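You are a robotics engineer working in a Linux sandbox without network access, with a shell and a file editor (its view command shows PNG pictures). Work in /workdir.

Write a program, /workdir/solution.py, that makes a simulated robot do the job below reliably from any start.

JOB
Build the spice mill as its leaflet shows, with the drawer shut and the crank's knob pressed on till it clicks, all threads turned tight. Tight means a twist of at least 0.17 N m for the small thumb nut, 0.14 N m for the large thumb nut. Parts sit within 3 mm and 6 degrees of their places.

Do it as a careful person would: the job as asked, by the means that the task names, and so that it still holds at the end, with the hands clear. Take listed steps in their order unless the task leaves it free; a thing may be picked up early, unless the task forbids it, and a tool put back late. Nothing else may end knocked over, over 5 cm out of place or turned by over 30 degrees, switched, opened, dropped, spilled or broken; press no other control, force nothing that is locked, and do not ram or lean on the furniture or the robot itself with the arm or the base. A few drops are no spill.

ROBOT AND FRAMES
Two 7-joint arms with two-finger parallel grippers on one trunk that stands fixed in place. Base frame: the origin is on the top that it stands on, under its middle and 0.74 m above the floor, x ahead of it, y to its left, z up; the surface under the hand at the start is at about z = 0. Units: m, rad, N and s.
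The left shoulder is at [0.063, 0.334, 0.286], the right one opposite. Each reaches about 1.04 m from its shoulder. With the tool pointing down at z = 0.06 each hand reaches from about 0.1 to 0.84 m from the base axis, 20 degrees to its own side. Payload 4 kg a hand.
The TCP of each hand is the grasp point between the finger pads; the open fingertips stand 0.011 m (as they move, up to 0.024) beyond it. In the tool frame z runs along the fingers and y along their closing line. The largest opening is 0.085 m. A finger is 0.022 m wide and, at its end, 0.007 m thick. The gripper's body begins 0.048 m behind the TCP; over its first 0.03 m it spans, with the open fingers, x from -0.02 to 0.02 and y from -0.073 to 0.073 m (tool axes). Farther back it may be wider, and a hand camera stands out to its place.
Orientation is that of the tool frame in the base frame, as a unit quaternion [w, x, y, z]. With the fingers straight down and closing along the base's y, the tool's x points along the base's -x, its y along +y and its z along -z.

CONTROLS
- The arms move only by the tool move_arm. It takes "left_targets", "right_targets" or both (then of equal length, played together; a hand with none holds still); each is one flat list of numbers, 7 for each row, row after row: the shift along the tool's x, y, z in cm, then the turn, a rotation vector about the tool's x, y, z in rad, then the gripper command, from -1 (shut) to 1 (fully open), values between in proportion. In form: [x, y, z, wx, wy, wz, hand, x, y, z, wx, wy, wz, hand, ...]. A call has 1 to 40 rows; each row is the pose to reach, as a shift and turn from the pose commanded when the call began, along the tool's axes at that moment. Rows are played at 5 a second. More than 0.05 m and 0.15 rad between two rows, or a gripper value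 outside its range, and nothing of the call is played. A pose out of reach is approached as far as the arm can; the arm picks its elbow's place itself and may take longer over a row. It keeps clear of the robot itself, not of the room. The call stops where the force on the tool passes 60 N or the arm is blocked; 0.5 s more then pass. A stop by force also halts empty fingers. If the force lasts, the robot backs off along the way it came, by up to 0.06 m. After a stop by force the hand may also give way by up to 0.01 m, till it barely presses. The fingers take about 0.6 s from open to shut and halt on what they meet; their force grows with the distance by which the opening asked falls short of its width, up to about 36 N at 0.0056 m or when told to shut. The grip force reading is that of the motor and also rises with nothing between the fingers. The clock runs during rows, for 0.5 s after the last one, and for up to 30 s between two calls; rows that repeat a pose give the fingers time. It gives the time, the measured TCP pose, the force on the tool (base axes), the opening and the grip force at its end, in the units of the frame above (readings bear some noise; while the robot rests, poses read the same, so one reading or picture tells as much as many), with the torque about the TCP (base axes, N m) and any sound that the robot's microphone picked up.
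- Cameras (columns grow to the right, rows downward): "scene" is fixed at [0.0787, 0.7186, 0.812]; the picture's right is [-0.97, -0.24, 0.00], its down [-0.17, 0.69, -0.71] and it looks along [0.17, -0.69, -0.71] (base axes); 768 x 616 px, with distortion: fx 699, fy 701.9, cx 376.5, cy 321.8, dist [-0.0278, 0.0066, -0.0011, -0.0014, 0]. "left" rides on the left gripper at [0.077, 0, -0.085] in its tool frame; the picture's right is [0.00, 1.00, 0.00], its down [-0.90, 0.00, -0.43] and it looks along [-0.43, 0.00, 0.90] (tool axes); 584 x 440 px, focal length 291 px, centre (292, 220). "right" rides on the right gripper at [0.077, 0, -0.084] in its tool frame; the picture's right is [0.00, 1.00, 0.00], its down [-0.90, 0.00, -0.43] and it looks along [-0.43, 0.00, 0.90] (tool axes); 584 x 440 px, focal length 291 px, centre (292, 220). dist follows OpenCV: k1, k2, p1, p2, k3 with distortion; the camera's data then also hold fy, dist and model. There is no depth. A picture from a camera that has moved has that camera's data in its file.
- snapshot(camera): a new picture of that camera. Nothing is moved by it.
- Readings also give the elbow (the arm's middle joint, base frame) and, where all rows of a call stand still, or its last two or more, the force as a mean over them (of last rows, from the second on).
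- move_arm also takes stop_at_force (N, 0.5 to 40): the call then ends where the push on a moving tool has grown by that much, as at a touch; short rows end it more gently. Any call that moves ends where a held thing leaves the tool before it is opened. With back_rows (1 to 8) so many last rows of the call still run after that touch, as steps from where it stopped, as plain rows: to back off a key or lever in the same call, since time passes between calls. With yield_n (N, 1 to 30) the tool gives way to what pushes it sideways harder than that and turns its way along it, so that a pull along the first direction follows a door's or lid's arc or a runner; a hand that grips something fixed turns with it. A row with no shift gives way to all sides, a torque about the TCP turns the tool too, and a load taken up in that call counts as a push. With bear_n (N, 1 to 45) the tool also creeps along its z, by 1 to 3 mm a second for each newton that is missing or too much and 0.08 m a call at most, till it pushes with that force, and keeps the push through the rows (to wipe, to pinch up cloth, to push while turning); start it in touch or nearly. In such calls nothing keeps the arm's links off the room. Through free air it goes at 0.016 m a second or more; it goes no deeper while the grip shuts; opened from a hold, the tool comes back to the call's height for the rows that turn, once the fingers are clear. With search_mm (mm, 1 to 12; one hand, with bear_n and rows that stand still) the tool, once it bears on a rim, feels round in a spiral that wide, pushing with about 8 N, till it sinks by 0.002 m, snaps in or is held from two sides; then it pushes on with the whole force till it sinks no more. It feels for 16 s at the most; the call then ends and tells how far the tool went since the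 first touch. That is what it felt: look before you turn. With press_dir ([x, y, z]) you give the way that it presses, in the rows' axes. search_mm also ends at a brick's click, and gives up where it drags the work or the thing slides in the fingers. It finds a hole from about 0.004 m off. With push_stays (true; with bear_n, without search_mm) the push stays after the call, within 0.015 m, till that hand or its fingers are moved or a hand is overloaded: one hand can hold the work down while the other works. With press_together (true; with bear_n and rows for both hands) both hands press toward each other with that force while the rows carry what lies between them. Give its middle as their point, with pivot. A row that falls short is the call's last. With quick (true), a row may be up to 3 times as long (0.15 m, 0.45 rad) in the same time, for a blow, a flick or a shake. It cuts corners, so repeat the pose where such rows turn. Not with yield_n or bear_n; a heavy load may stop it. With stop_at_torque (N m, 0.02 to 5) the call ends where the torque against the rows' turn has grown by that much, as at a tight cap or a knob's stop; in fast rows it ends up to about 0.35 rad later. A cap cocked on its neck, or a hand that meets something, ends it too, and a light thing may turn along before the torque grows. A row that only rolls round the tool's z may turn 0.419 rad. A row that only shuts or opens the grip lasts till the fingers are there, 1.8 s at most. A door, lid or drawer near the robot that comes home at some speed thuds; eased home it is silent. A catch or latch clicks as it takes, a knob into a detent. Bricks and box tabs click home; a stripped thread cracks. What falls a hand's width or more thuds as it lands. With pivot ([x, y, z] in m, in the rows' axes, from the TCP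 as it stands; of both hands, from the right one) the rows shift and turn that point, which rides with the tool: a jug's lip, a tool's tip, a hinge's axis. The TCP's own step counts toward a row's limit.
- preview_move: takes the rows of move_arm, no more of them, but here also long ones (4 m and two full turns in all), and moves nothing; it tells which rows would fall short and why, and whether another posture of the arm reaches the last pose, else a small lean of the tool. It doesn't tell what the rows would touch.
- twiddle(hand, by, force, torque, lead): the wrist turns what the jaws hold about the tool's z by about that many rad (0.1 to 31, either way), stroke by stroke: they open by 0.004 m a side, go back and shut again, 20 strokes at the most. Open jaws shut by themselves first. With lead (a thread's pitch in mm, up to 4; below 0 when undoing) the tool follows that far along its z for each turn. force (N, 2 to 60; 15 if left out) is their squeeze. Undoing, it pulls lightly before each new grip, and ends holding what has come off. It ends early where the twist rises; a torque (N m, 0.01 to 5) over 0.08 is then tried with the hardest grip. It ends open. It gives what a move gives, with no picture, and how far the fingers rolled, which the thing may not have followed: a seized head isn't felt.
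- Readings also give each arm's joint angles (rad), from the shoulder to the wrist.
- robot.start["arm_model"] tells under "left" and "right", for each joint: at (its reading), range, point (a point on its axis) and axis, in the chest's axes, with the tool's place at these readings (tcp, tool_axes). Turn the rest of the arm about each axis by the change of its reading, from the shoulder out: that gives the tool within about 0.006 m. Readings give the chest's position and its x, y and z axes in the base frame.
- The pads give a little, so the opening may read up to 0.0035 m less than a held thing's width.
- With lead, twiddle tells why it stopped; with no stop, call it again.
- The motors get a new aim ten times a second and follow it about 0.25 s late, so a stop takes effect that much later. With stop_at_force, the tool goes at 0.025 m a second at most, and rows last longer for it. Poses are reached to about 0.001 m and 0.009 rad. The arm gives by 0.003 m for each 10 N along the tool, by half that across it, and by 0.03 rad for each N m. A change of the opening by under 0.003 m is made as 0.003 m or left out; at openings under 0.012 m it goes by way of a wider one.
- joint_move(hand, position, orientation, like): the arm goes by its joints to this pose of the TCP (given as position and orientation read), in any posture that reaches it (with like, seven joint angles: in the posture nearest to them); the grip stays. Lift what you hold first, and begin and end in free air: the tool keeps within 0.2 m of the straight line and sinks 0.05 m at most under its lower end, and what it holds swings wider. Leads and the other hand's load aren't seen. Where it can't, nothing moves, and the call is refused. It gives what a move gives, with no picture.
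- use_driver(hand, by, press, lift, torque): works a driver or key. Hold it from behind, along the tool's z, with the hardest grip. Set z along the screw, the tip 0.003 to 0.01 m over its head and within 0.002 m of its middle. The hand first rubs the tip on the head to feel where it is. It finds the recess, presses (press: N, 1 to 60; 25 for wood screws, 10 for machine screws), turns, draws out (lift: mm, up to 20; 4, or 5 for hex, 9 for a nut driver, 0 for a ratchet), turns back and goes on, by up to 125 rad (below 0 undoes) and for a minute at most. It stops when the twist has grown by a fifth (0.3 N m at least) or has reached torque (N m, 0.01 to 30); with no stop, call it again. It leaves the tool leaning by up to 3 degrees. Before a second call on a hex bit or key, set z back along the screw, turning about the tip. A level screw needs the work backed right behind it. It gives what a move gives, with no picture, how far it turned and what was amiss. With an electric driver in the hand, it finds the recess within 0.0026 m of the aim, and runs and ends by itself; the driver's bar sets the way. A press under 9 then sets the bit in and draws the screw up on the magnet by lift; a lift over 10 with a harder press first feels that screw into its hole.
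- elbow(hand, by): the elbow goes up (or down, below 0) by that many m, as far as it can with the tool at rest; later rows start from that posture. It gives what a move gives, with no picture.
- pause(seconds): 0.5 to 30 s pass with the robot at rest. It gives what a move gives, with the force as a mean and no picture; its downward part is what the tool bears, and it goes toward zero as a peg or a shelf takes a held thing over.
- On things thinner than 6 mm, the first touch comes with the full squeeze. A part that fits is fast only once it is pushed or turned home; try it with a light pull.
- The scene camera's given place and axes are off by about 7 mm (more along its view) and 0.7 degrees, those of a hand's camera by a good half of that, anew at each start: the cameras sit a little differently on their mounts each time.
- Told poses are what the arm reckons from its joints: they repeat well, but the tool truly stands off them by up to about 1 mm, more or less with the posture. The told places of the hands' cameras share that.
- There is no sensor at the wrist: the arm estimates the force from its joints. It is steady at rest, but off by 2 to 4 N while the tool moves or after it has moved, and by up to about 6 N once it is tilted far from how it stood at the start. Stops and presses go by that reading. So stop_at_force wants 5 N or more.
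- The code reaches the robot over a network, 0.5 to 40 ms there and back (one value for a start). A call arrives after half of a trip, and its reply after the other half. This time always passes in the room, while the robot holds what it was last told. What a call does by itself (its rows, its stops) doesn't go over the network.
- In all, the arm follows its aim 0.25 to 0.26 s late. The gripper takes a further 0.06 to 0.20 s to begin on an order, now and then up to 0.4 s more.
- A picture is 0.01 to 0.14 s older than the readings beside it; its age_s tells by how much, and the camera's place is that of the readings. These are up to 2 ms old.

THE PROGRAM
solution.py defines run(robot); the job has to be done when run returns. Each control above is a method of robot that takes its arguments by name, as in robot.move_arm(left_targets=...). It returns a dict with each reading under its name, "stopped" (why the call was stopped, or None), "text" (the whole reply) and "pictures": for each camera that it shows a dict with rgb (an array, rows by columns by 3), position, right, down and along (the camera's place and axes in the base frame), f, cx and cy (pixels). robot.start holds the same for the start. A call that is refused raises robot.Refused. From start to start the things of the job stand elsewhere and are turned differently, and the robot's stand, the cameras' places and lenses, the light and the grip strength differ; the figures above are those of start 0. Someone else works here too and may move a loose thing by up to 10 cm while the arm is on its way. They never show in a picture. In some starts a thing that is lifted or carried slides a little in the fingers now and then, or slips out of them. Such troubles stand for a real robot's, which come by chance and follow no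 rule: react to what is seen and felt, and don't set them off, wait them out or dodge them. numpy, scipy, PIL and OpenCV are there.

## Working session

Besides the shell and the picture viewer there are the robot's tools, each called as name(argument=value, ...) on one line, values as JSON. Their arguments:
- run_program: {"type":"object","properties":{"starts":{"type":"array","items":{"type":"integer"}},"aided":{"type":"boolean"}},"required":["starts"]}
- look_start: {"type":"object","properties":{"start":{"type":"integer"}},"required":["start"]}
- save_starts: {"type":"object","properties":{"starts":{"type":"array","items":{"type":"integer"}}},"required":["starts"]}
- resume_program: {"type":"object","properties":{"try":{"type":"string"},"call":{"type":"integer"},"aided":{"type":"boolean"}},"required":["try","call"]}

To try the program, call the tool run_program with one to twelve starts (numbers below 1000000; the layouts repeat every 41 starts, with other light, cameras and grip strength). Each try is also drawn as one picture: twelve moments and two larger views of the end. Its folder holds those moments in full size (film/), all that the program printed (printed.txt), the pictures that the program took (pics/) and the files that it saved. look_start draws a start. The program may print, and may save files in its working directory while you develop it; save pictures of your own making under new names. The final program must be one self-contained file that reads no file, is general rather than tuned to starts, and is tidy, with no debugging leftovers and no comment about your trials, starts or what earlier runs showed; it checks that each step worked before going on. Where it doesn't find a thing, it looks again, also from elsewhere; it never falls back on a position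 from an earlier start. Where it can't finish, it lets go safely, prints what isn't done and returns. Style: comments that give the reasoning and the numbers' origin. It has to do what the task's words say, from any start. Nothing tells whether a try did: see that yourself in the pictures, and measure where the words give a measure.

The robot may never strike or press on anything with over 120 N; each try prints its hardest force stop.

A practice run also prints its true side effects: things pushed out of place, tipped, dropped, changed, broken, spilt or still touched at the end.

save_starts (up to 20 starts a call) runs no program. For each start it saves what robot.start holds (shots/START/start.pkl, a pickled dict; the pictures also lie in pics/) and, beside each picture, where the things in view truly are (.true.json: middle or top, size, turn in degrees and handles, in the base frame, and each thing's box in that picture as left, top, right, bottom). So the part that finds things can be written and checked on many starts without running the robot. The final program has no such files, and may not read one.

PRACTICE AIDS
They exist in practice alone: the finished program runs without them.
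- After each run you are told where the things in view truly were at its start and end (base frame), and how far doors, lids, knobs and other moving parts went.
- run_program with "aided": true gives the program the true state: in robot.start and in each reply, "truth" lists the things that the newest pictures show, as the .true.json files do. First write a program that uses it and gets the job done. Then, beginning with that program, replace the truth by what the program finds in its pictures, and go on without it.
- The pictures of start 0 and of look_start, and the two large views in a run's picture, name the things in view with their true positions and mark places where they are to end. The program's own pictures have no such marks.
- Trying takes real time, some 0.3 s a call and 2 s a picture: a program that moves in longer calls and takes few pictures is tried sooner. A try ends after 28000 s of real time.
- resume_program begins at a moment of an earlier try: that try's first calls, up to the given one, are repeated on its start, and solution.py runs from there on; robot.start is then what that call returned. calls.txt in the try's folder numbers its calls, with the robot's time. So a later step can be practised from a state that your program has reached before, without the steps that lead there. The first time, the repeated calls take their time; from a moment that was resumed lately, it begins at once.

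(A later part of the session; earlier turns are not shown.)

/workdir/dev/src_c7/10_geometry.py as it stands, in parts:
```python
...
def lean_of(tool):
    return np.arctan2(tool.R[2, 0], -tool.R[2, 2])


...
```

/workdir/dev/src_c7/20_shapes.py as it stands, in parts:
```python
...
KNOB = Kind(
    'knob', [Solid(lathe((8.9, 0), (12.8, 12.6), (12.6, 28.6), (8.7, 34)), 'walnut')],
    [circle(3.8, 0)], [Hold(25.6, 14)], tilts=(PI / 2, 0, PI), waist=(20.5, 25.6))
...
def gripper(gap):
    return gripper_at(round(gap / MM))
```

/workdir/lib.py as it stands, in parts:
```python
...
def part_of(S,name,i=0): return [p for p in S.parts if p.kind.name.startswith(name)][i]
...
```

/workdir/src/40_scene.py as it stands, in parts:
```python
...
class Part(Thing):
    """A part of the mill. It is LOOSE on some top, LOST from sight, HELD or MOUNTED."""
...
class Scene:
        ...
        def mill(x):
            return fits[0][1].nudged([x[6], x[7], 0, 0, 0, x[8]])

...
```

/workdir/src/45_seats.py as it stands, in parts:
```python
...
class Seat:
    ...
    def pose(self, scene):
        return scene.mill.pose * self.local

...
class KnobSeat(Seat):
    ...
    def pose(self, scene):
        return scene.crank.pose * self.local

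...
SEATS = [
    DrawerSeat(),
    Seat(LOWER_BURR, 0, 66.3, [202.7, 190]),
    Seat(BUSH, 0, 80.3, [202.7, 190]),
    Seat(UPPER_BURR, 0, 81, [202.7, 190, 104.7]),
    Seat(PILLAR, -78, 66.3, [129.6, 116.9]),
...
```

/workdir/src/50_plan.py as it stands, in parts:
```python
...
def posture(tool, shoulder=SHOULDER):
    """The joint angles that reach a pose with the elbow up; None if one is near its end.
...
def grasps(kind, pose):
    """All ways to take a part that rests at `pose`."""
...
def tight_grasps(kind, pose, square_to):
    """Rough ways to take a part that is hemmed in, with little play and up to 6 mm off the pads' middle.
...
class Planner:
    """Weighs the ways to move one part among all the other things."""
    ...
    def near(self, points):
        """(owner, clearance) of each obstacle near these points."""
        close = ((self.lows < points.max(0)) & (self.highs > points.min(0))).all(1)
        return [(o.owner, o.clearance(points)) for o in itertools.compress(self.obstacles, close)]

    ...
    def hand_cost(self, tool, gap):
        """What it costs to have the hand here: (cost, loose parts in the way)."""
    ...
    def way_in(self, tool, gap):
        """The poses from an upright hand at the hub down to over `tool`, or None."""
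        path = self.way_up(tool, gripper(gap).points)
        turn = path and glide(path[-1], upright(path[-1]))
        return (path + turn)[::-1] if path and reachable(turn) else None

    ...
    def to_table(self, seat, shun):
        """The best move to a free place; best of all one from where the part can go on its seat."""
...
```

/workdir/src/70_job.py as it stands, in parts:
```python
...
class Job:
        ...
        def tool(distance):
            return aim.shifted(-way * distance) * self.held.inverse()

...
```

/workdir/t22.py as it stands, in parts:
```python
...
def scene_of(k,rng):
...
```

```bash
cd /workdir && cat src/10_geometry.py src/20_shapes.py; cat lib.py | head -60
```

```text
import contextlib
import itertools
from functools import cached_property, lru_cache

import cv2
import numpy as np
from scipy.spatial import ConvexHull
from scipy.spatial.transform import Rotation

PI = np.pi
MM = 0.001
UP = np.array([0.0, 0.0, 1.0])


# ---------------------------------------------------------------- geometry

def vec(*values):
    return np.array(values, float)


def norm(v):
    return np.linalg.norm(v, axis=-1)


def wrap(angle, period=2 * PI):
    """The angle, brought into half a period either side of zero."""
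    return (angle + period / 2) % period - period / 2


def spread(reach, step):
    """Evenly spaced values from -reach to reach, zero among them."""
    n = int(round(reach / step))
    return np.arange(-n, n + 1) * step


def headings(n):
    return np.arange(n) * 2 * PI / n


def heading(angle):
    return vec(np.cos(angle), np.sin(angle), 0)


def rot(rotation_vector):
    return cv2.Rodrigues(np.array(rotation_vector, float))[0]


def rot_vector(matrix):
    return Rotation.from_matrix(matrix).as_rotvec()


def rot_y(angle):
    return rot([0, angle, 0])


def rot_z(angle):
    return rot([0, 0, angle])


class Pose:
    """A rigid placement. `a * b` chains two, `a(points)` maps points into the outer frame."""

    def __init__(self, p=(0, 0, 0), R=None):
        self.p = np.array(p, float)
        self.R = np.eye(3) if R is None else R

    def __mul__(self, other):
        return Pose(self(other.p), self.R @ other.R)

    def __call__(self, points):
        return np.asarray(points, float) @ self.R.T + self.p

    def inverse(self):
        return Pose(-self.R.T @ self.p, self.R.T)

    def shifted(self, by):
        return Pose(self.p + by, self.R)

    def raised(self, by):
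        return self.shifted(by * UP)

    def at_height(self, z):
        return self.raised(z - self.p[2])

    def turned(self, rotation_vector, about=None):
        """Turned about an axis of the outer frame through `about` (default: its own origin)."""
        about = self.p if about is None else about
        turn = rot(rotation_vector)
        return Pose(about + turn @ (self.p - about), turn @ self.R)

    def nudged(self, six, about=None):
        """Shifted by the first three numbers and turned by the last three, in outer axes."""
        return self.turned(six[3:6], about).shifted(six[:3])

    def toward(self, other, share):
        turn = rot(share * rot_vector(self.R.T @ other.R))
        return Pose(self.p + share * (other.p - self.p), self.R @ turn)

    def angle_to(self, other):
        return norm(rot_vector(self.R.T @ other.R))

    @property
    def yaw(self):
        """Heading of the frame, read from its y axis: that stays level under a lean."""
        return np.arctan2(-self.R[0, 1], self.R[1, 1])


def tool_pose(p, yaw, lean=0.0, cant=0.0):
    """Fingers down, the camera looking toward `yaw`.

    `lean` tips the tool about its closing line; above zero the camera goes to the upper side.
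    `cant` tips the closing line itself, which only an empty hand can afford.
    """
    return Pose(p, rot_z(yaw) @ rot([cant, 0, 0]) @ rot_y(lean) @ np.diag([-1.0, 1.0, -1.0]))


def lean_of(tool):
    return np.arctan2(tool.R[2, 0], -tool.R[2, 2])


def angles_of(tool):
    return vec(tool.yaw, lean_of(tool), np.arcsin(tool.R[2, 1]))


def tilt_of(tool):
    return np.arccos(min(1, -tool.R[2, 2]))


# ---------------------------------------------------------------- shapes
# The helpers below take millimetres and give metres. Sizes were measured on the parts with the
# hand camera and the jaws; a part's origin is the middle of its underside, on its axis.

def circle(radius, z, x=0, y=0, n=40):
    a = headings(n)
    return np.c_[x + radius * np.cos(a), y + radius * np.sin(a), np.full(n, z)] * MM


def lathe(*profile, x=0, y=0):
    """Corners of a convex turned body, from (radius, height) pairs."""
    return np.vstack([circle(radius, z, x, y) for radius, z in profile])


def box(xs, ys, zs):
    return np.array(list(itertools.product(xs, ys, zs))) * MM


def bevelled_box(xs, ys, zs, bevel=1.3):
    inset = [(a + bevel, b - bevel) for a, b in (xs, ys, zs)]
    return np.vstack([box(xs, inset[1], inset[2]), box(inset[0], ys, inset[2]),
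                      box(inset[0], inset[1], zs)])


def plate(stations, height):
    """Corners of a flat plate, from (x, half width) pairs."""
    return np.vstack([box([x], (-half, half), (0, height)) for x, half in stations])


def rectangle(xs, ys, z):
    return box(xs, ys, [z])[[0, 1, 3, 2]]


def square(half, z):
    return rectangle((-half, half), (-half, half), z)


class Solid:
    """A convex body with one finish."""

    def __init__(self, points, finish=''):
        self.points, self.finish = points, finish

    @cached_property
    def planes(self):
        return np.unique(ConvexHull(self.points).equations.round(6), axis=0)

    def hides(self, eye, points, skin):
        """Which points have this body, grown by `skin`, between them and the eye."""
        normals = self.planes[:, :3]
        outside = normals @ eye + self.planes[:, 3] - skin
        rate = (points - eye) @ normals.T
        crossing = -outside / np.where(np.abs(rate) < 1e-12, 1e-12, rate)
        enters = np.where(rate < 0, crossing, 0).max(1)
        leaves = np.where(rate < 0, 1, crossing).min(1)
        return enters < np.minimum(leaves, 1)


class Shape:
    """Convex bodies, and the rims on them that show as edges although they are no silhouette."""

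    def __init__(self, solids, rims=()):
        self.solids, self.rims = solids, list(rims)
        self.points = np.vstack([solid.points for solid in solids])
        self.middle = (self.points.min(0) + self.points.max(0)) / 2
        self.radius = norm(self.points - self.middle).max()
        self.height = self.points[:, 2].max()

    @cached_property
    def filling(self):
        """Its corners, and points some 6 mm apart all through it."""
        ends = zip(self.points.min(0), self.points.max(0))
        grid = np.array(list(itertools.product(*(np.linspace(a, b, int((b - a) / 0.006) + 2) for a, b in ends))))
        inside = [(grid @ s.planes[:, :3].T + s.planes[:, 3]).max(1) < MM for s in self.solids]
        return np.vstack([self.points, grid[np.any(inside, axis=0)]])


class Hold:
    """A way to take a standing part, in its frame and in millimetres.

    width: between the jaws. floor: how low the fingertips may go. at: where the jaws' middle is.
    sides: the yaws at which the tool may stand (None: any). spare: the jaws' play on each side.
    cost: how much worse it is than the best. rough: it is only good for putting the part aside.
    """

    def __init__(self, width, floor, at=(0, 0, 0), sides=None, spare=6, cost=0.0, rough=False):
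        self.width, self.floor, self.at, self.sides = width * MM, floor * MM, vec(*at) * MM, sides
        self.opening, self.cost, self.rough = min(width + 2 * spare, 85) * MM, cost + rough, rough
        self.least = max(0.4 * width, width - (15 if rough else 3.5)) * MM     # the gap with it held


class Kind(Shape):
    """A kind of part.

    turns: in how many yaws it is the same (0: in all). reversible: it has no upside.
    tilts: the angles at which it can rest, the one in which it is laid out first.
    waist: where along its axis to take it when it lies, and its width there (mm).
    """

    def __init__(self, name, solids, rims, holds, count=1, turns=0, reversible=False,
                 tilts=(0,), waist=None):
        super().__init__(solids, rims)
        self.name, self.holds, self.count, self.turns = name, holds, count, turns
        self.reversible, self.tilts = reversible, tilts
        self.waist = waist and Hold(waist[1], 1.5, (0, 0, waist[0]), rough=bool(turns))

    def resting(self, tilt):
        """Its pose on a level top, with its middle over the origin."""
        R = rot_y(tilt)
        return Pose(-np.r_[(R @ self.middle)[:2], (self.points @ R[2]).min()], R)


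def tube(name, finish, radius, bore, height, floor, count=1):
    return Kind(name, [Solid(lathe((radius, 0), (radius, height)), finish)],
                [circle(bore, height), circle(bore, 0)], [Hold(2 * radius, floor)], count,
                reversible=True, tilts=(0, PI / 2), waist=(0.7 * height, 2 * radius))


def thumb_nut(name, radius, boss, bore, count):
    return Kind(name, [Solid(lathe((radius, 4.2), (radius, 14)), 'brass'),
                       Solid(lathe((boss, 0), (boss, 4.2)), 'brass')],
                [circle(bore, 14), circle(bore, 0)], [Hold(2 * radius, 3.5)], count,
                tilts=(0, PI / 2, PI), waist=(9, 2 * radius))


LOWER_BURR = tube('lower burr', 'steel', 22.5, 4.4, 14, 1.5)
BUSH = tube('copper bush', 'copper', 9, 4.4, 10, 1.5)
PILLAR = tube('pillar', 'steel', 9, 3.4, 36.5, 17, count=2)
RING = tube('burr ring', 'green', 29, 24, 36, 17)
WASHER = tube('washer', 'red', 11, 3.4, 8, 1.5, count=2)
COLLAR = tube('collar', 'steel', 13, 4.4, 8, 1.5)
SMALL_NUT = thumb_nut('small thumb nut', 11.7, 7.5, 3.3, 2)
LARGE_NUT = thumb_nut('large thumb nut', 16.7, 9.5, 4.3, 1)
# Fallen over, the upper burr rests on its disc and its square, 10 degrees past level.
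UPPER_BURR = Kind(
    'upper burr',
    [Solid(lathe((22.5, 0), (22.5, 16)), 'steel'), Solid(lathe((10, 16), (10, 85)), 'steel'),
     Solid(box((-7, 7), (-7, 7), (85, 102)), 'steel')],
    [circle(4.4, 102), square(7, 102)],
    [Hold(14, 86.5, sides=headings(4)), Hold(20, 64, rough=True)],
    turns=4, tilts=(0, np.radians(100)), waist=(55, 20))
# The hopper can swing about the jaws' closing line, so that line has to run along its bridge.
HOPPER = Kind(
    'hopper',
    [Solid(lathe((18, 8.3), (40, 39), (40, 45)), 'brass'),
     Solid(plate([(-90, 9), (-22, 27), (22, 27), (90, 9)], 8.3), 'black')],
    [circle(37, 45), circle(3.5, 8.3, x=78), circle(3.5, 8.3, x=-78)],
    [Hold(80, 28, sides=np.add.outer(headings(2), PI / 2 + spread(0.2, 0.2)).ravel()),
     Hold(80, 28, rough=True)], turns=2)
LID = Kind(
    'lid',
    [Solid(lathe((42, 5.5), (42, 10)), 'wood'), Solid(lathe((17, 10), (17, 22)), 'wood'),
     Solid(lathe((35, 0), (35, 5.5)), 'wood')],
    [circle(10.8, 22)], [Hold(34, 11.5)])
CRANK = Kind(
    'crank',
    [Solid(plate([(-12.8, 7), (-5, 13.5), (3, 13.5), (89.7, 7.9), (94, 3.8)], 7.7), 'black'),
     Solid(lathe((13.5, 7.7), (13.5, 15.6)), 'black'),
     Solid(lathe((3.7, 7.7), (3.7, 26.5), (2.7, 27.5), x=85), 'steel')],
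    [square(7.5, 15.6)], [Hold(27, 1.5, sides=headings(2)), Hold(27, 9.2, cost=0.8)], turns=1)
# The drawer's x runs from its knob to its back, so that in the mill it has the mill's yaw. It is
# held across its width, or by its front above the knob, which lets the tool lean sideways.
DRAWER = Kind(
    'drawer',
    [Solid(box((-24, 46), (-27.5, 27.5), (0, 34)), 'wood'),
     Solid(box((-30, -24), (-27.7, 27.7), (0, 38.5)), 'wood'),
     Solid(lathe((8, -46), (8, -37))[:, [2, 0, 1]] + 21 * MM * UP, 'brass')],
    [rectangle((-24, 42.4), (-23.9, 23.9), 34)],
    [Hold(55.4, 18, (-22, 0, 0), headings(2)),
     Hold(6, 30, (-27, 0, 0), headings(2) + PI / 2, spare=4, cost=0.5),
     Hold(3.6, 23, (44.2, 0, 0), headings(2) + PI / 2, spare=5, rough=True)]
    + [Hold(3.6, 23, (5, y, 0), headings(2), spare=5, rough=True) for y in (-25.7, 25.7)],
    turns=1)
DRAWER_KNOB = Shape(DRAWER.solids[2:])     # all that shows of it when it is shut
KNOB = Kind(
    'knob', [Solid(lathe((8.9, 0), (12.8, 12.6), (12.6, 28.6), (8.7, 34)), 'walnut')],
    [circle(3.8, 0)], [Hold(25.6, 14)], tilts=(PI / 2, 0, PI), waist=(20.5, 25.6))

# Large and distinct parts come first: they are found first and can't be taken for small ones.
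KINDS = [HOPPER, DRAWER, LID, RING, CRANK, UPPER_BURR, LOWER_BURR, LARGE_NUT, KNOB, WASHER,
         SMALL_NUT, BUSH, PILLAR, COLLAR]

# The mill's frame lies on the table under the centre rod; its drawer opens toward -x.
STUD_Y, ROD_TOP, STUD_TOP, DECK = 78 * MM, 202.7 * MM, 129.6 * MM, 66 * MM
MILL = Shape(
    [Solid(bevelled_box((-43.8, 43.8), (-93.8, 93.8), (54.3, 66.3)), 'walnut'),
     Solid(bevelled_box((-49.7, 49.7), (-111.7, 111.7), (0, 12.5)), 'walnut'),
     Solid(box((-40, 40), (-90, 90), (12.5, 54.3)), 'walnut'),
     Solid(lathe((4, 66.3), (4, 201.5), (3, 202.7)))]
    + [Solid(lathe((3, 66.3), (3, 128.5), (2, 129.6), y=y)) for y in (-78, 78)])
# An A3 card that leans back by 30 degrees behind the mill; its frame is under its lower edge.
LEAFLET = Shape([Solid(np.vstack([box((0, 1), (-210, 210), [3]),
                                  box((149, 150), (-210, 210), [261])]), 'paper')])
# The edge of the kitchen counter's top, which runs along the table's right side.
COUNTER_EDGE = Shape([Solid(box((-200, 250), (-1, 0), (130, 170)))])

# The light side faces of the wide open pads, in the tool frame: a mark for the hand camera.
PAD_SIDES = Shape([Solid(box((10.9, 11), ys, (-25.1, 9))) for ys in ((44.3, 49.4), (-49.4, -44.3))])
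PAD_HALF = 11 * MM      # half a pad's width


def fingertip(gap):
    """How far the fingertips reach beyond the TCP: they swing on 57 mm links."""
    return 11 * MM + np.sqrt((57.15 * MM) ** 2 - (gap / 2 - 5 * MM) ** 2) - 43.6 * MM


def loft(near, far):
    """Points on a block with two rectangular ends, each (x range, y range, z), 6 mm apart."""
    a, b = (rectangle(*end)[:, None] for end in (near, far))
    rings = a + (b - a) * np.linspace(0, 1, int(norm(b - a).max() / 0.006) + 2)[:, None]
    share = np.linspace(0, 1, int(norm(a - np.roll(a, 1, 0)).max() / 0.006) + 2)[:, None]
    sides = rings[:, :, None] + (np.roll(rings, 1, 0) - rings)[:, :, None] * share
    ends = sides[0, [0, -1], :, None] * share + sides[2, [0, -1], ::-1, None] * (1 - share)
    return np.vstack([sides.reshape(-1, 3), ends.reshape(-1, 3)])


class Gripper:
    """The hand at one opening, in the tool frame."""

    def __init__(self, gap):
        y, tip = gap / 2 / MM, fingertip(gap) / MM
        pad, wide = (-11, 11), (-19.5, 19.5)
        finger = [loft((pad, (y, y + 7), tip), (pad, (y, y + 7), tip - 38)),
                  loft((pad, (y + 7, y + 12.5), tip - 8), (pad, (y + 7, y + 12.5), tip - 40))]
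        links = [loft((wide, (y + 1, y + 13), tip - 38), (wide, (7, 19), -65)),
                 loft(((-16, 16), (y + 10, y + 32), tip - 44), (wide, (30, 64 + y / 4), -62)),
                 loft((wide, (30, 64 + y / 4), -62), (wide, (30, 64 + y / 4), -85))]
        body = [loft(((-15, 15), (-25, 25), -48), ((-15, 15), (-40, 40), -102)),
                loft(((-56, -31), (-16, 16), -83), ((-56, -31), (-16, 16), -125)),    # cable box
                loft(((80, 95), (-15, 15), -83), ((64, 103), (-15, 15), -102)),       # camera
                loft(((64, 103), (-15, 15), -102), ((38, 78), (-15, 15), -127)),      # its stalk
                loft(((36, 86), (-46, 46), -144), ((36, 86), (-46, 46), -168))]       # vision bar
        body += [circle(radius, -102, n=32) for radius in (23, 31)]
        body += [circle(39, -h, n=32) for h in range(102, 260, 8)]
        body += [circle(55, -h, n=32) for h in range(260, 360, 12)]                   # wrist
        finger, links = ([p * (1, side, 1) for p in pieces for side in (1, -1)]
                         for pieces in (finger, links))
        self.pieces = finger + links
        self.fingers, self.body = np.vstack(finger), np.vstack(links + body)
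        self.points = np.vstack([self.fingers, self.body])


@lru_cache(maxsize=None)
def gripper_at(millimetres):
    return Gripper(millimetres * MM)


def gripper(gap):
    return gripper_at(round(gap / MM))

import glob,pickle,json,time,sys
for f in sorted(glob.glob('/workdir/src/*.py')): exec(compile(open(f).read(),f,'exec'))
from zoom import zoom,tile
np.set_printoptions(suppress=True,linewidth=220,precision=3)
def pics(d,pat='[sm][0-9]'): return {f.split('/')[-1][:-4]:pickle.load(open(f,'rb')) for f in sorted(glob.glob(f'{d}/{pat}.pkl'))}
TN={'mill drawer':DRAWER,'lower burr':LOWER_BURR,'copper bush':BUSH,'upper burr':UPPER_BURR,'green burr ring':RING,'hopper':HOPPER,'pillar':PILLAR,'red fibre washer':WASHER,'hopper lid':LID,'crank':CRANK,'steel collar':COLLAR,'small thumb nut':SMALL_NUT,'large thumb nut':LARGE_NUT,'crank knob':KNOB}
def truth(start):
    out=[]
    for f in glob.glob(f'/workdir/shots/{start%41}/pics/*.true.json'):
        for t in json.load(open(f))['things']:
            if t['name'] in TN and not any(u['name']==t['name'] and u['centre']==t['centre'] for u in out): out.append(t)
    res=[]
    for t in out:
        k=TN[t['name']];yaw=np.radians(t['yaw'])+(PI/2 if k is DRAWER else 0)
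        R=rot_z(yaw)
        if k is KNOB: R=R@rot_y(PI/2)
        p=vec(*t['centre'])-R@k.middle
        if k is not KNOB: p[2]=0
        res.append(Thing(k,Pose(p,R)))
    return res
def draw(view,things,screens=(),s=2,box=None,gamma=.7):
    pts=[view.outline(t.shape,t.pose,[u for u in screens if u is not t]).pixels for t in things]
    pts=np.vstack(pts)
    if box is None: box=(0,0,584,440)
    if box=='auto': box=(*(pts.min(0)-12),*(pts.max(0)+12))
    if s is None: s=max(1,int(420/max(box[2]-box[0],box[3]-box[1])))
    rgb=view.rgb.copy();rgb[view.open==0]=rgb[view.open==0]*0.7+(0,0,40)
    return zoom(rgb,box,s,gamma,pts,grid=False)
def mkview(p,cam,gap=None):
    V=View(p,cam,p.get('gap',0.085) if gap is None else gap);V.rgb=p['rgb'];return V
CAL=pickle.load(open('/workdir/cal.pkl','rb'))
def tabletint(V):
    G=level_shifts(.2,.01)*(1,1.5,0)+(.3,-.1,0);px=V.project(G);px=px[look_up(V.open,px)>0]
    return np.median(look_up(tint(V.smooth),px),0)
def setup(s,pat='s[0-9]'):
    c=CAL[s];cam=Camera();cam.fix=c[:6];cam.slack=2
    Vs=[mkview(p,cam,0.085) for p in pics(f'/workdir/runs/005_start{s}',pat).values()];cam.table=tabletint(Vs[0])
    return cam,Vs,Thing(MILL,Pose((c[6],c[7],0),rot_z(c[8])))
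def compare(S,s):
    T=truth(s);out=[]
    for p in S.parts:
        c=[t for t in T if t.shape is p.kind]
        if p.pose is None: out.append(f'{p.kind.name} MISSING q={getattr(p,"quality",0):.2f}');continue
        if not c: out.append(f'{p.kind.name}:{getattr(p,"quality",0):.2f} ?');continue
        t=min(c,key=lambda t:norm(t.middle-p.middle));e=norm((t.middle-p.middle)[:2])*1e3
        tu=p.kind.turns or (1 if p.kind is KNOB else 0);ye=np.degrees(wrap(t.pose.yaw-p.pose.yaw,2*PI/tu)) if tu else 0
        out.append(f'{p.kind.name[:9]}:{getattr(p,"quality",0):.2f}'+(f' **{e:.1f}mm {ye:.0f}deg' if e>1.6 or abs(ye)>3 else ''))
    return ' | '.join(out)
def load(s,pat='s[0-6]'):
    S=Scene();c,m,l,S.counter=pickle.load(open(f'/workdir/v/room{s}.pkl','rb'));S.camera.__dict__.update(c)
    S.mill=Thing(MILL,Pose(m['p'],m['R']));S.leaflet=Thing(LEAFLET,Pose(l['p'],l['R']))
    return S,[mkview(p,S.camera,0.085) for p in pics(f'/workdir/runs/005_start{s}',pat).values()]
def _un(d): return None if d is None else Pose(d[0],np.array(d[1]))
def scene_from(d):
    S=Scene();S.camera.__dict__.update({k:np.array(v) if isinstance(v,list) else v for k,v in d['camera'].items()})
    S.mill=d['mill'] and Thing(MILL,_un(d['mill']));S.leaflet=d['leaflet'] and Thing(LEAFLET,_un(d['leaflet']));S.counter=d['counter']
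    for p,e in zip(S.parts,d['parts']): p.pose,p.state,p.fell=_un(e['pose']),e['state'],e['fell']
    S.strays=[np.array(s) for s in d['strays']];S.d=d;return S
def shot(run,n,S=None):
    """(scene, view) of picture n in a run folder"""
```

```bash
cd /workdir && cat src/40_scene.py; cat dev/hooks.py; cat t43.py
```

```text
# ---------------------------------------------------------------- the scene

class Trouble(Exception):
    """Something that keeps the job from going on."""


class Part(Thing):
    """A part of the mill. It is LOOSE on some top, LOST from sight, HELD or MOUNTED."""

    LOOSE, LOST, HELD, MOUNTED = range(4)

    def __init__(self, kind, pose, state=LOOSE):
        super().__init__(kind, pose)
        self.kind, self.state = kind, state
        self.fell = False       # it may then lie on its side, or on the mill
        self.failed = []        # the tool's poses at grasps that went wrong
        self.refuted = []       # places where a closer look didn't bear it out
        self.missed = False     # it was looked for everywhere, in vain


SEEN = 0.4      # a `match` from here on means that the thing is there; wrong ones stay near 0.3
DOUBT = 0.15    # what a match has to be better by where there is a reason to doubt it
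LAID_OUT = 0.43     # how far to the mill's left its parts lie; beyond is a kit with the same nuts


class Scene:
    """What is known about the table: the mill, the room round it and the parts."""

    def __init__(self):
        self.camera = Camera()
        self.mill = self.leaflet = self.counter = None
        self.parts = [Part(kind, None, Part.LOST) for kind in KINDS for _ in range(kind.count)]
        self.crank = next(part for part in self.parts if part.kind is CRANK)
        self.strays = []        # corners of things on the table that aren't the mill's

    def things(self, *but):
        present = [p for p in self.parts if p.state in (Part.LOOSE, Part.MOUNTED)]
        return [t for t in [self.mill, self.leaflet] + present if t and t not in but]

    def loose(self, *but):
        return [p for p in self.parts if p.state == Part.LOOSE and p not in but]

    def masks(self, views, *but):
        """In each picture, where no known thing is."""
        bodies = [body for thing in self.things(*but) for body in thing.bodies]
        return [view.without(bodies, 1) for view in views]

    def zone(self, left):
        """The table (x range, y range), up to `left` beyond the mill on that side."""
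        return (0, self.wall), (self.counter + 0.015, self.mill.pose.p[1] + left)

    @property
    def wall(self):
        """The leaflet's top nearly touches the wall."""
        return self.leaflet.bodies[0][:, 0].max()

    def find_mill(self, view):
        """Look for the mill in one picture, before the camera is calibrated."""
        ahead = view.project(level_shifts(0.2, 0.01) + (0.3, -0.15, 0))
        ahead = ahead[look_up(view.open, ahead) > 0]
        if len(ahead) < 200:
            return False
        self.camera.table = np.median(look_up(tint(view.smooth), ahead), axis=0)
        places = spots('walnut', DECK, 0.05, ((0.15, 0.6), (-0.8, 0.4)), [view], [view.open], most=3)
        starts = [[Pose(place, rot_z(yaw)) for yaw in spread(0.24, 0.04)] for place in places]
        fits = best_fits(MILL, starts, level_shifts(0.045, 0.003), [view], [view.open], [])
        if fits and fits[0][0] > SEEN:
            self.mill = Thing(MILL, fits[0][1])
        return self.mill is not None

    def calibrate(self, views):
        """Find how the camera truly sits, and the mill's exact place, from pictures all round.

        The mount is off by some 5 mm and half a degree. The pads, being near, give away its
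        shift; with that known, the mill seen from opposite sides gives its tilt.
        """
        shifts = np.array(list(itertools.product(spread(8, 1), spread(8, 1), spread(16, 1)))) * MM
        scores = sum(scan(PAD_SIDES, view.tool, shifts @ view.told.R.T, [view],
                          [np.ones_like(view.open)]) for view in views[-4:])
        self.camera.fix[:3] -= shifts[scores.argmax()]
        for view in views:
            view.refresh()
        starts = [[self.mill.pose.turned(yaw * UP) for yaw in spread(0.03, 0.01)]]
        fits = best_fits(MILL, starts, level_shifts(0.02, 0.001), views,
                         [view.open for view in views], [])
        if not fits:
            return False

        def eye(view, x):
            return view.told * Pose().nudged(self.camera.fix + x[:6])

        def mill(x):
            return fits[0][1].nudged([x[6], x[7], 0, 0, 0, x[8]])

        def pad_sight(view):
            return view, PAD_SIDES, [], np.r_[0:6, 9:12], lambda x: (
                eye(view, x), view.tool * Pose(x[9:12]))

        def mill_sight(view, k):    # with a small shift of its own, for the arm's reckoning
            return view, MILL, [], np.r_[0:9, k:k + 3], lambda x: (
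                eye(view, x).shifted(x[k:k + 3]), mill(x))

        sights = [pad_sight(view) for view in views[-4:]]
        sights += [mill_sight(view, 12 + 3 * i) for i, view in enumerate(views)]
        doubt = np.r_[[2 * MM] * 3, [0.007] * 3, 3 * MM, 3 * MM, 0.02, [0.1 * MM] * 3,
                      [0.3 * MM] * 3 * len(views)]
        x = adjust(sights, doubt, (6, 5, 4, 4, 3, 3, 2, 2, 1.5, 1.5))
        self.mill.pose, self.camera.fix, self.camera.slack = mill(x), self.camera.fix + x[:6], 2
        for view in views:
            view.refresh()
        return match(MILL, self.mill.pose, views, [])[0] > SEEN

    def find_room(self, views):
        """Find the leaflet behind the mill and the counter to its right."""
        mill, masks = self.mill.pose, self.masks(views)
        starts = [[mill * Pose((0.18, y, 0), rot_z(yaw)) for yaw in spread(0.24, 0.015)]
                  for y in spread(0.14, 0.14)]
        leaflets = best_fits(LEAFLET, starts, level_shifts(0.072, 0.004), views, masks, [self.mill])
        starts = [[mill * Pose((0, -0.42, 0), rot_z(yaw)) for yaw in spread(0.24, 0.015)]]
        across = spread(0.2, 0.002)[:, None] * mill.R[:, 1]
        counters = best_fits(COUNTER_EDGE, starts, across, views, masks, [self.mill])
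        if not (leaflets and counters and min(leaflets[0][0], counters[0][0]) > 0.25):
            return False
        self.leaflet = Thing(LEAFLET, leaflets[0][1])
        self.counter = counters[0][1](COUNTER_EDGE.points)[:, 1].max()
        return True

    def search(self, part, views, zone, floor=0.0):
        """The best place for a part in these pictures, on a top at `floor`: (quality, pose)."""
        kind, fits = part.kind, []
        others = self.things(part)
        masks = self.masks(views, part, *([self.mill] if floor else []))
        for tilt in kind.tilts if part.fell else kind.tilts[:1]:
            rest = kind.resting(tilt).raised(floor)
            main = rest(kind.solids[0].points)
            size = min(np.ptp(main[:, 0]), np.ptp(main[:, 1])) / 2
            # Yaws are tried so closely that the outline's ends move by 6 mm from one to the next.
            turns = kind.turns if abs(np.sin(tilt)) < 0.5 else 1
            steps = int(np.ceil(2 * PI * norm(rest(kind.points)[:, :2]).max() / 0.006))
            yaws = headings(steps // turns) / turns if turns else [0]
            offset = main.mean(0) * (1, 1, 0)
            places = spots(kind.solids[0].finish, np.percentile(main[:, 2], 70), size, zone, views,
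                           masks, most=50 if len(yaws) > 10 else 120)
            starts = [[Pose(place - rot_z(yaw) @ offset, rot_z(yaw)) * rest for yaw in yaws]
                      for place in places]
            fits += best_fits(kind, starts, level_shifts(SPOT, 0.0025), views, masks, others,
                              most=8, allowed=lambda pose: self.could_be(part, pose))
        fits = [(quality - DOUBT * sum(norm(pose(kind.middle) - place) < 0.02 for place in part.refuted), pose)
                for quality, pose in fits]
        return max(fits, key=lambda found: found[0], default=(0, None))

    def could_be(self, part, pose):
        """Whether this place is free of other things, those of the other kit included."""
        there = Thing(part.kind, pose)
        kit = [stray for stray in self.strays if stray[:, 1].max() > self.zone(LAID_OUT)[1][1]]
        behind = self.leaflet.pose.inverse()(there.middle)
        return not (behind[0] > -5 * MM and abs(behind[1]) < 0.21
                    or any(overlap(there, other) for other in self.things(part, self.leaflet))
                    or any(norm((there.middle - stray)[:, :2]).min() < 5 * MM for stray in kit))

    def refit(self, part, views):
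        """The part's exact pose, if it is within a few millimetres of its last: (quality, pose)."""
        fits = best_fits(part.kind, [[part.pose]], level_shifts(8 * MM, MM), views,
                         [view.open for view in views], self.things(part), reaches=(4, 3, 2, 1.5))
        return fits[0] if fits else (0, None)

    def along_seat(self, part, seat, views, shape=None):
        """The best place for a part on the way to its seat, on the rod or stud: (quality, pose)."""
        kind, way, home = shape or part.kind, seat.way(self), seat.pose(self)
        shifts = -way * np.arange(-2 * MM, seat.catches.max() + 2 * MM, MM)[:, None]
        others = self.things(part)
        masks = [view.open for view in views]
        poses = [home.turned(yaw * UP) for yaw in spread(0.1 * (kind is CRANK), 0.025)]
        scores = np.array([scan(kind, pose, shifts, views, masks) for pose in poses])
        free = freedoms([3 * MM * way] + [0.5 * MM * axis for axis in np.eye(3)], [0.04 * UP])
        fits = []
        for j in {scores.max(0).argmax(), 2}:      # the likeliest place, and the seat itself
            pose = fit(kind, poses[scores[:, j].argmax()].shifted(shifts[j]), views, others, free, (3, 2, 1.5))
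            quality, shown = match(kind, pose, views, others)
            fits.append((quality * min(1, shown / 0.3), pose))
        return max(fits, key=lambda found: found[0])

    def locate(self, part, seat, views, zone, least=SEEN):
        """Look for a part in these pictures; says whether it was found."""
        found = [self.search(part, views, zone)]
        if part.fell:
            mounted = [p for p in self.parts if p.state == Part.MOUNTED]
            floors = [DECK] + [p.pose(p.kind.solids[i].points)[:, 2].max()
                               for p in mounted for kind, i in ((HOPPER, 1), (LID, 0)) if p.kind is kind]
            x, y, _ = self.mill.pose.p
            for floor in floors:    # the mill's many edges make for chance matches
                quality, pose = self.search(part, views, ((x - 0.045, x + 0.045), (y - 0.095, y + 0.095)), floor)
                found.append((quality - DOUBT, pose))
            if seat and seat.kind is part.kind:
                quality, pose = self.along_seat(part, seat, views)
                found.append((quality + DOUBT * (quality > SEEN), pose))
        quality, pose = max(found, key=lambda found: found[0])
        if quality > least:
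            part.pose, part.state = pose, Part.LOOSE
        return quality > least

    def review(self, view, *but):
        """Strike off loose parts whose place is in plain sight and empty: they have been moved."""
        for part in self.loose(*but):
            if view.faces(part.middle, 0) and norm(part.middle - view.eye.p) < 0.5:
                outline = view.outline(part.kind, part.pose, self.things(part))
                if outline.share > 0.9 and look_up(view.colours['table'], outline.pixels).mean() > 0.8:
                    part.state = Part.LOST

    def find_strays(self, views):
        """Mark where no picture shows bare table although no known thing is there."""
        step, margin = 4 * MM, 10
        cells = np.stack(np.meshgrid(*(np.arange(*ends, step) for ends in self.zone(0.6)), [0]), -1)[:, :, 0]
        shown, bare = np.zeros((2, *cells.shape[:2]), bool)
        for view, mask in zip(views, self.masks(views)):
            pixels = view.project(cells)
            here = look_up(cv2.erode(mask, disc(margin)), pixels) > 0
            shown, bare = shown | here, bare | (look_up(view.colours['table'], pixels) > 0.5)
        covered = cv2.morphologyEx((shown & ~bare).astype('u1'), cv2.MORPH_OPEN, disc(2))
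        count, labels = cv2.connectedComponents(covered)
        self.strays = [cells[labels == i] + 35 * MM * UP for i in range(1, count)]


def overlap(a, b):
    """Whether two things would take up the same room, by more than 1.5 mm."""
    for one, other in ((a, b), (b, a)):
        probes = np.vstack([body.mean(0) + share * (body - body.mean(0))
                            for body in one.bodies for share in (0, 0.5, 0.9)])
        probes = other.pose.inverse()(probes)
        for solid in other.shape.solids:
            if (probes @ solid.planes[:, :3].T + solid.planes[:, 3]).max(1).min() < -1.5 * MM:
                return True
    return False


# ================================================================ DEV HOOKS (not part of the final program)
import pickle as _pk, time as _tm, traceback as _tb, base64 as _b64, zlib as _zl
np.set_printoptions(suppress=True, linewidth=250, precision=3)
_LOG = open('log.txt', 'w')
_N = {'call': 0, 'pic': 0, 'job': None}
def _log(*a):
    print(*a, file=_LOG, flush=True)
def _mm(v): return np.round(np.asarray(v) * 1e3, 1).tolist()
def _ps(P): return 'None' if P is None else f'{_mm(P.p)} yaw {P.yaw:.3f} up {np.round(P.R[:, 2], 3).tolist()}'
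def _tool(P): return f'{_mm(P.p)} yaw {P.yaw:.3f} lean {lean_of(P):.3f}'
def _plain(P): return None if P is None else (P.p.tolist(), P.R.tolist())
def _unplain(d): return None if d is None else Pose(d[0], np.array(d[1]))
def _state(J):
    S = J.scene
    return dict(camera={k: (v.tolist() if hasattr(v, 'tolist') else v) for k, v in S.camera.__dict__.items()},
                mill=S.mill and _plain(S.mill.pose), leaflet=S.leaflet and _plain(S.leaflet.pose), counter=S.counter and float(S.counter),
                parts=[dict(pose=_plain(p.pose), state=p.state, fell=p.fell) for p in S.parts],
                strays=[s.tolist() for s in S.strays], seated={SEATS.index(s): S.parts.index(p) for s, p in J.seated.items()},
                finished=[SEATS.index(s) for s in J.finished], held=_plain(J.held), call=_N['call'], opening=J.arm.opening,
                part=J.move and S.parts.index(J.move.part))
def _restore(J, d):
    S = J.scene
    S.camera.__dict__.update({k: np.array(v) if isinstance(v, list) else v for k, v in d['camera'].items()})
    S.mill = d['mill'] and Thing(MILL, _unplain(d['mill'])); S.leaflet = d['leaflet'] and Thing(LEAFLET, _unplain(d['leaflet'])); S.counter = d['counter']
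    for p, e in zip(S.parts, d['parts']): p.pose, p.state, p.fell = _unplain(e['pose']), e['state'], e['fell']
    S.strays = [np.array(s) for s in d['strays']]
    J.seated = {SEATS[i]: S.parts[j] for i, j in d['seated'].items()}; J.finished = [SEATS[i] for i in d['finished']]
    if hasattr(J, 'arm'): J.arm.opening = d['opening']
    _N['call'] = d['call']

_call = Arm.call
def _logged_call(self, control, **a):
    if control == 'twiddle' and DEV.get('no_twiddle'):
        _log('   (twiddle skipped)'); return 'torque asked for'
    want = None
    if control == 'move_arm':
        r = np.reshape(a['right_targets'], (-1, 7)); want = self.aim * Pose(r[-1, :3] / 100, rot(r[-1, 3:6]))
    before = self.reply
    try:
        return _call(self, control, **a)
    finally:
        R = self.reply
        if R is before:
            _log('   REFUSED', control, {k: v for k, v in a.items() if k != 'right_targets'})
        else:
            _N['call'] += 1
            opts = {k: (np.round(v, 2).tolist() if k != 'hand' else v) for k, v in a.items() if k not in ('right_targets', 'position', 'orientation', 'camera')}
            err = f' n{len(r)} err {_mm(self.pose.p - want.p)} {self.pose.angle_to(want):.3f}' if want else ''
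            txt = (R['stopped'] or '')[:150] if R['stopped'] else ''
            txt = 'TOUCH ' + txt[:18] if 'as much as was asked' in txt else txt
            if 'search_mm' in a or control == 'twiddle' or 'bear_n' in a: txt += ' || ' + ' '.join(l for l in R['text'].split('\n') if not l.startswith(('left_', 'right_', 'chest', 'clock')))[:400]
            _log(f"  {_N['call']} t{R['clock']:.1f} {control} {opts or ''} {_tool(self.pose)}{err} F{np.round(R['right_contact_force'], 1).tolist()} g{R['right_finger_gap'] * 1e3:.1f} q{np.round(R['right_joint angles'], 1).tolist()}", R.get('heard') or '', txt)
Arm.call = _logged_call
def _picture(self):
    R = self.robot.snapshot(camera='right'); _N['call'] += 1
    pic = dict(R['pictures']['right']); pic['rgb'] = cv2.imencode('.png', pic['rgb'])[1].tobytes()
    _pk.dump(dict(pic=pic, gap=self.gap, state=_state(_N['job']), truth=R.get('truth')), open(f"p{_N['call']:03d}.pkl", 'wb'))
    _log(f"  {_N['call']} PIC")
    return R['pictures']['right']
Arm.picture = _picture

def _wrap(cls, name, before=None, after=None):
    f = getattr(cls, name)
    def g(self, *a, **k):
        if before: _log(before(self, *a, **k))
        t = _tm.process_time(); r = f(self, *a, **k); t = _tm.process_time() - t
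        if after: _log(after(self, r, *a, **k), f'({t:.1f}s)' if t > 3 else '')
        return r
    setattr(cls, name, g)
def _loc(S, P): return 'None' if P is None else _ps(S.mill.pose.inverse() * P)
_wrap(Scene, 'find_mill', after=lambda s, r, v: f'find_mill {r} {s.mill and _ps(s.mill.pose)}')
_wrap(Scene, 'calibrate', after=lambda s, r, v: f'calibrate {r} {_ps(s.mill.pose)} fix {_mm(s.camera.fix)}')
_wrap(Scene, 'find_room', after=lambda s, r, v: f'find_room {r} {s.leaflet and _ps(s.leaflet.pose)} {s.counter}')
_wrap(Scene, 'search', after=lambda s, r, p, v, z, floor=0: f'search {p.kind.name} floor {floor:.3f} q {r[0]:.2f} {_ps(r[1])}')
_wrap(Scene, 'refit', after=lambda s, r, p, v: f'refit {p.kind.name} q {r[0]:.2f} moved {r[1] and _mm(r[1].p - p.pose.p)} {r[1] and round(r[1].angle_to(p.pose), 3)}')
_wrap(Scene, 'along_seat', after=lambda s, r, p, seat, *v: f'along_seat {p.kind.name} q {r[0]:.2f} off {_mm(r[1].p - seat.pose(s).p)} yaw {wrap(r[1].yaw - seat.pose(s).yaw, 2 * PI / (p.kind.turns or 1e9)):.3f}')
_wrap(Job, 'carry_out', before=lambda j, m: f'MOVE {m.part.kind.name} {"seat" if m.seat else "ASIDE"} cost {m.cost:.2f} hold {m.grasp.hold.width * 1e3:.1f} from {_tool(m.grasp.tool)} to {_tool(m.tool)}')
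_wrap(Job, 'note', before=lambda j, m: f'MISHAP {type(m).__name__}: {str(m)[:200]}')
_wrap(Job, 'hunt', before=lambda j, p, *a: f'HUNT {p.kind.name} {_ps(p.pose)}')
_wrap(Job, 'take_aim', after=lambda j, r, *a: f'take_aim shift [0, 0, 0] slid {_mm(j.arm.pose.R @ (j.held.p - j.move.grasp.held.p))} turn {np.round(j.arm.pose.R @ rot_vector(j.held.R @ j.move.grasp.held.R.T), 3).tolist()}')
_wrap(Job, 'let_go', before=lambda j: f'let_go {j.held and _loc(j.scene, j.arm.pose * j.held)}')

_persist = Job.persist
def _logged_persist(self, step, seat):
    if seat in self.finished or step.__name__ == 'place' and seat in self.seated: return
    if SEATS.index(seat) >= DEV.get('stop', 99): raise Trouble('dev stop')
    if step.__name__ == 'place' or isinstance(seat, (DrawerSeat, KnobSeat, NutSeat)):
        _log(f"==== {SEATS.index(seat)} {step.__name__} {seat.kind.name} call {_N['call']} t {self.arm.reply['clock']:.0f}")
        _pk.dump(_state(self), open(f"c{_N['call']:03d}.pkl", 'wb'))
    return _persist(self, step, seat)
Job.persist = _logged_persist
_init = Job.__init__
def _logged_init(self, robot):
    _init(self, robot); _N['job'] = self
    if DEV.get('resume'):
        _restore(self, _pk.loads(_zl.decompress(_b64.b64decode(DEV['resume'])))); self.look_round = lambda: None
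Job.__init__ = _logged_init
_run = run
def run(robot):
    try:
        _run(robot)
    except Exception:
        _log(_tb.format_exc()); print('CRASH', _tb.format_exc()[-300:])
    J = _N['job']; text = open('log.txt').read()
    _log('END', J.arm.reply['clock']); print('t', round(J.arm.reply['clock']), 'mishaps', text.count('MISHAP'), 'hunts', text.count('HUNT'), 'aside', text.count('ASIDE'))
_wrap(Job, 'sight_crank', after=lambda j, r, seat: f'sight_crank {_loc(j.scene, next(p for p in j.scene.parts if p.kind is CRANK).pose)}')
_wrap(Arm, 'stir', before=lambda a: 'STIR')
src=open('t22.py').read().split("V=False")[0];exec(src)
rng=np.random.default_rng(int(sys.argv[1]));mode=sys.argv[2];bad=0;t0=time.time();N=0;tm=0
while time.time()-t0<float(sys.argv[3]):
    k=rng.integers(40);S=scene_of(k,rng);si=rng.integers(1,len(SEATS));seat=SEATS[si]
    for s in SEATS[:si]:
        p=next(p for p in S.parts if p.kind is s.kind and p.state==Part.LOOSE);p.pose=s.pose(S);p.state=Part.MOUNTED
    part=next(p for p in S.parts if p.kind is seat.kind and p.state==Part.LOOSE)
    for p in S.loose(part): p.state=Part.LOST
    tilt=part.kind.tilts[0] if mode=='laid' else rng.choice(part.kind.tilts)
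    rest=Pose(R=rot_z(rng.uniform(0,7)))*part.kind.resting(tilt);P=Planner(S,part);gap=rng.uniform(3,10)*MM if mode=='laid' else rng.uniform(0,10)*MM
    at=S.mill.pose((0,rng.uniform(-.11,.11),0));d=heading(rng.uniform(0,2*PI));base=Obstacle(S.mill.bodies[1]*(1,1,10))
    while base.clearance(rest.shifted(at)(part.kind.filling))<gap: at=at+d*MM
    part.pose=rest.shifted(at)
    if not S.could_be(part,part.pose): continue
    J=Job.__new__(Job);J.scene=S;N+=1;t=time.time()
    try: m=J.next_move(seat)
    except Mishap: bad+=1;print(k,S.mill.pose.p[:2].round(2),part.kind.name,'tilt',round(tilt,1),(S.mill.pose.inverse()(part.middle)*1e3).round(),'yaw',round(part.pose.yaw,2),'gap',round(gap*1e3,1),flush=True)
    tm=max(tm,time.time()-t)
print(mode,bad,'of',N,'max time',tm)
```

```bash
cd /workdir && export OMP_NUM_THREADS=1 OPENBLAS_NUM_THREADS=1 && cat > t44.py <<'E'
src=open('t22.py').read().split("V=False")[0];exec(src)
import collections
k=int(sys.argv[1]);S=scene_of(k,np.random.default_rng(k))
upto=int(sys.argv[2])
for s in SEATS[:upto]:
    p=next(p for p in S.parts if p.kind is s.kind and p.state==Part.LOOSE);p.pose=s.pose(S);p.state=Part.MOUNTED
K=part_of(S,'knob');print(K.middle,K.pose.R[:,2],S.mill.pose.p,S.mill.pose.yaw)
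P=Planner(S,K)
nm=lambda o:getattr(getattr(o,'shape',None),'name','mill' if o is S.mill else str(o))
for name,G in (('plain',grasps(KNOB,K.pose)),('tight',tight_grasps(KNOB,K.pose,S.mill.pose.yaw))):
  c=collections.Counter();best=[]
  for x in G:
    if posture(x.tool) is None: c['reach']+=1;continue
    h=P.hand_cost(x.tool,x.hold.opening)
    c['ok' if h[0]<np.inf else 'hit']+=1
    hand=gripper(x.hold.opening);F=min(P.near(x.tool(hand.fingers)),key=lambda a:a[1],default=(0,1));B=min(P.near(x.tool(hand.body)),key=lambda a:a[1],default=(0,1))
    best.append((min(F[1],B[1]-.003),f'yaw {x.tool.yaw:.2f} lean {lean_of(x.tool):.2f} w {x.hold.width*1e3:.0f} {nm(F[0])} {F[1]*1e3:.1f} {nm(B[0])} {B[1]*1e3:.1f} cost {h[0]:.1f} way {h[0]<np.inf and P.way_in(x.tool,x.hold.opening) is not None}'))
  print(name,c)
  for b in sorted(best,reverse=True)[:8]: print('  ',b[1])
m=P.to_table(SEATS[-1],[S.mill.pose.p]);print(m and (m.cost,m.blockers))
E
python t44.py 15 16; python t44.py 15 1
```

```text
[ 0.327 -0.286  0.013] [-0.839  0.545  0.   ] [ 0.391 -0.196  0.   ] 0.007888431283203937
plain Counter({'reach': 13, 'hit': 9})
   yaw 2.57 lean 0.00 w 26 mill -5.9 mill -18.0 cost inf way False
   yaw -0.58 lean 0.00 w 26 mill -5.9 mill -18.0 cost inf way False
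   yaw 2.57 lean -0.25 w 26 mill -8.5 mill -21.7 cost inf way False
   yaw -0.58 lean 0.25 w 26 mill -8.5 mill -21.7 cost inf way False
   yaw 2.57 lean -0.45 w 26 mill -12.4 mill -25.8 cost inf way False
   yaw -0.58 lean 0.45 w 26 mill -12.4 mill -25.8 cost inf way False
   yaw 2.57 lean -0.65 w 26 mill -16.0 mill -30.6 cost inf way False
   yaw 2.57 lean -0.92 w 26 mill -16.7 mill -30.8 cost inf way False
tight Counter({'hit': 984, 'reach': 960})
   yaw 1.23 lean -0.80 w 37 mill -0.8 mill 12.0 cost inf way False
   yaw -1.91 lean 0.80 w 37 mill -0.8 mill 12.0 cost inf way False
   yaw 0.53 lean 0.00 w 38 mill -2.4 small thumb nut 1.4 cost inf way False
   yaw 0.53 lean 0.00 w 38 mill -2.4 hopper 0.9 cost inf way False
   yaw 0.71 lean 0.00 w 38 mill -2.6 mill 0.6 cost inf way False
   yaw -0.17 lean 0.00 w 31 mill 5.3 mill 0.3 cost inf way False
   yaw 1.40 lean -0.65 w 38 mill -2.8 mill 12.0 cost inf way False
   yaw 1.40 lean -0.80 w 38 mill -2.9 mill 12.0 cost inf way False
None
[ 0.327 -0.286  0.013] [-0.839  0.545  0.   ] [ 0.391 -0.196  0.   ] 0.007888431283203937
plain Counter({'reach': 13, 'hit': 9})
   yaw 2.57 lean 0.00 w 26 mill -5.9 mill -18.0 cost inf way False
   yaw -0.58 lean 0.00 w 26 mill -5.9 mill -18.0 cost inf way False
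   yaw 2.57 lean -0.25 w 26 mill -8.5 mill -21.7 cost inf way False
   yaw -0.58 lean 0.25 w 26 mill -8.5 mill -21.7 cost inf way False
   yaw 2.57 lean -0.45 w 26 mill -12.4 mill -25.8 cost inf way False
   yaw -0.58 lean 0.45 w 26 mill -12.4 mill -25.8 cost inf way False
   yaw 2.57 lean -0.65 w 26 mill -16.0 mill -30.6 cost inf way False
   yaw 2.57 lean -0.92 w 26 mill -16.7 mill -30.8 cost inf way False
tight Counter({'hit': 984, 'reach': 960})
   yaw 1.23 lean -0.80 w 37 mill -0.8 burr ring 2.3 cost inf way False
   yaw -1.91 lean 0.80 w 37 mill -0.8 mill 12.0 cost inf way False
   yaw -3.13 lean 0.00 w 34 mill 3.7 mill 1.1 cost inf way False
   yaw -2.96 lean 0.00 w 36 mill -0.1 mill 0.6 cost inf way False
   yaw 0.53 lean 0.00 w 38 mill -2.4 mill 4.3 cost inf way False
   yaw 0.53 lean 0.00 w 38 mill -2.4 mill 3.5 cost inf way False
   yaw -2.61 lean 0.00 w 38 mill -2.4 mill 4.2 cost inf way False
   yaw -2.61 lean 0.00 w 38 mill -2.4 mill 3.5 cost inf way False
None
```

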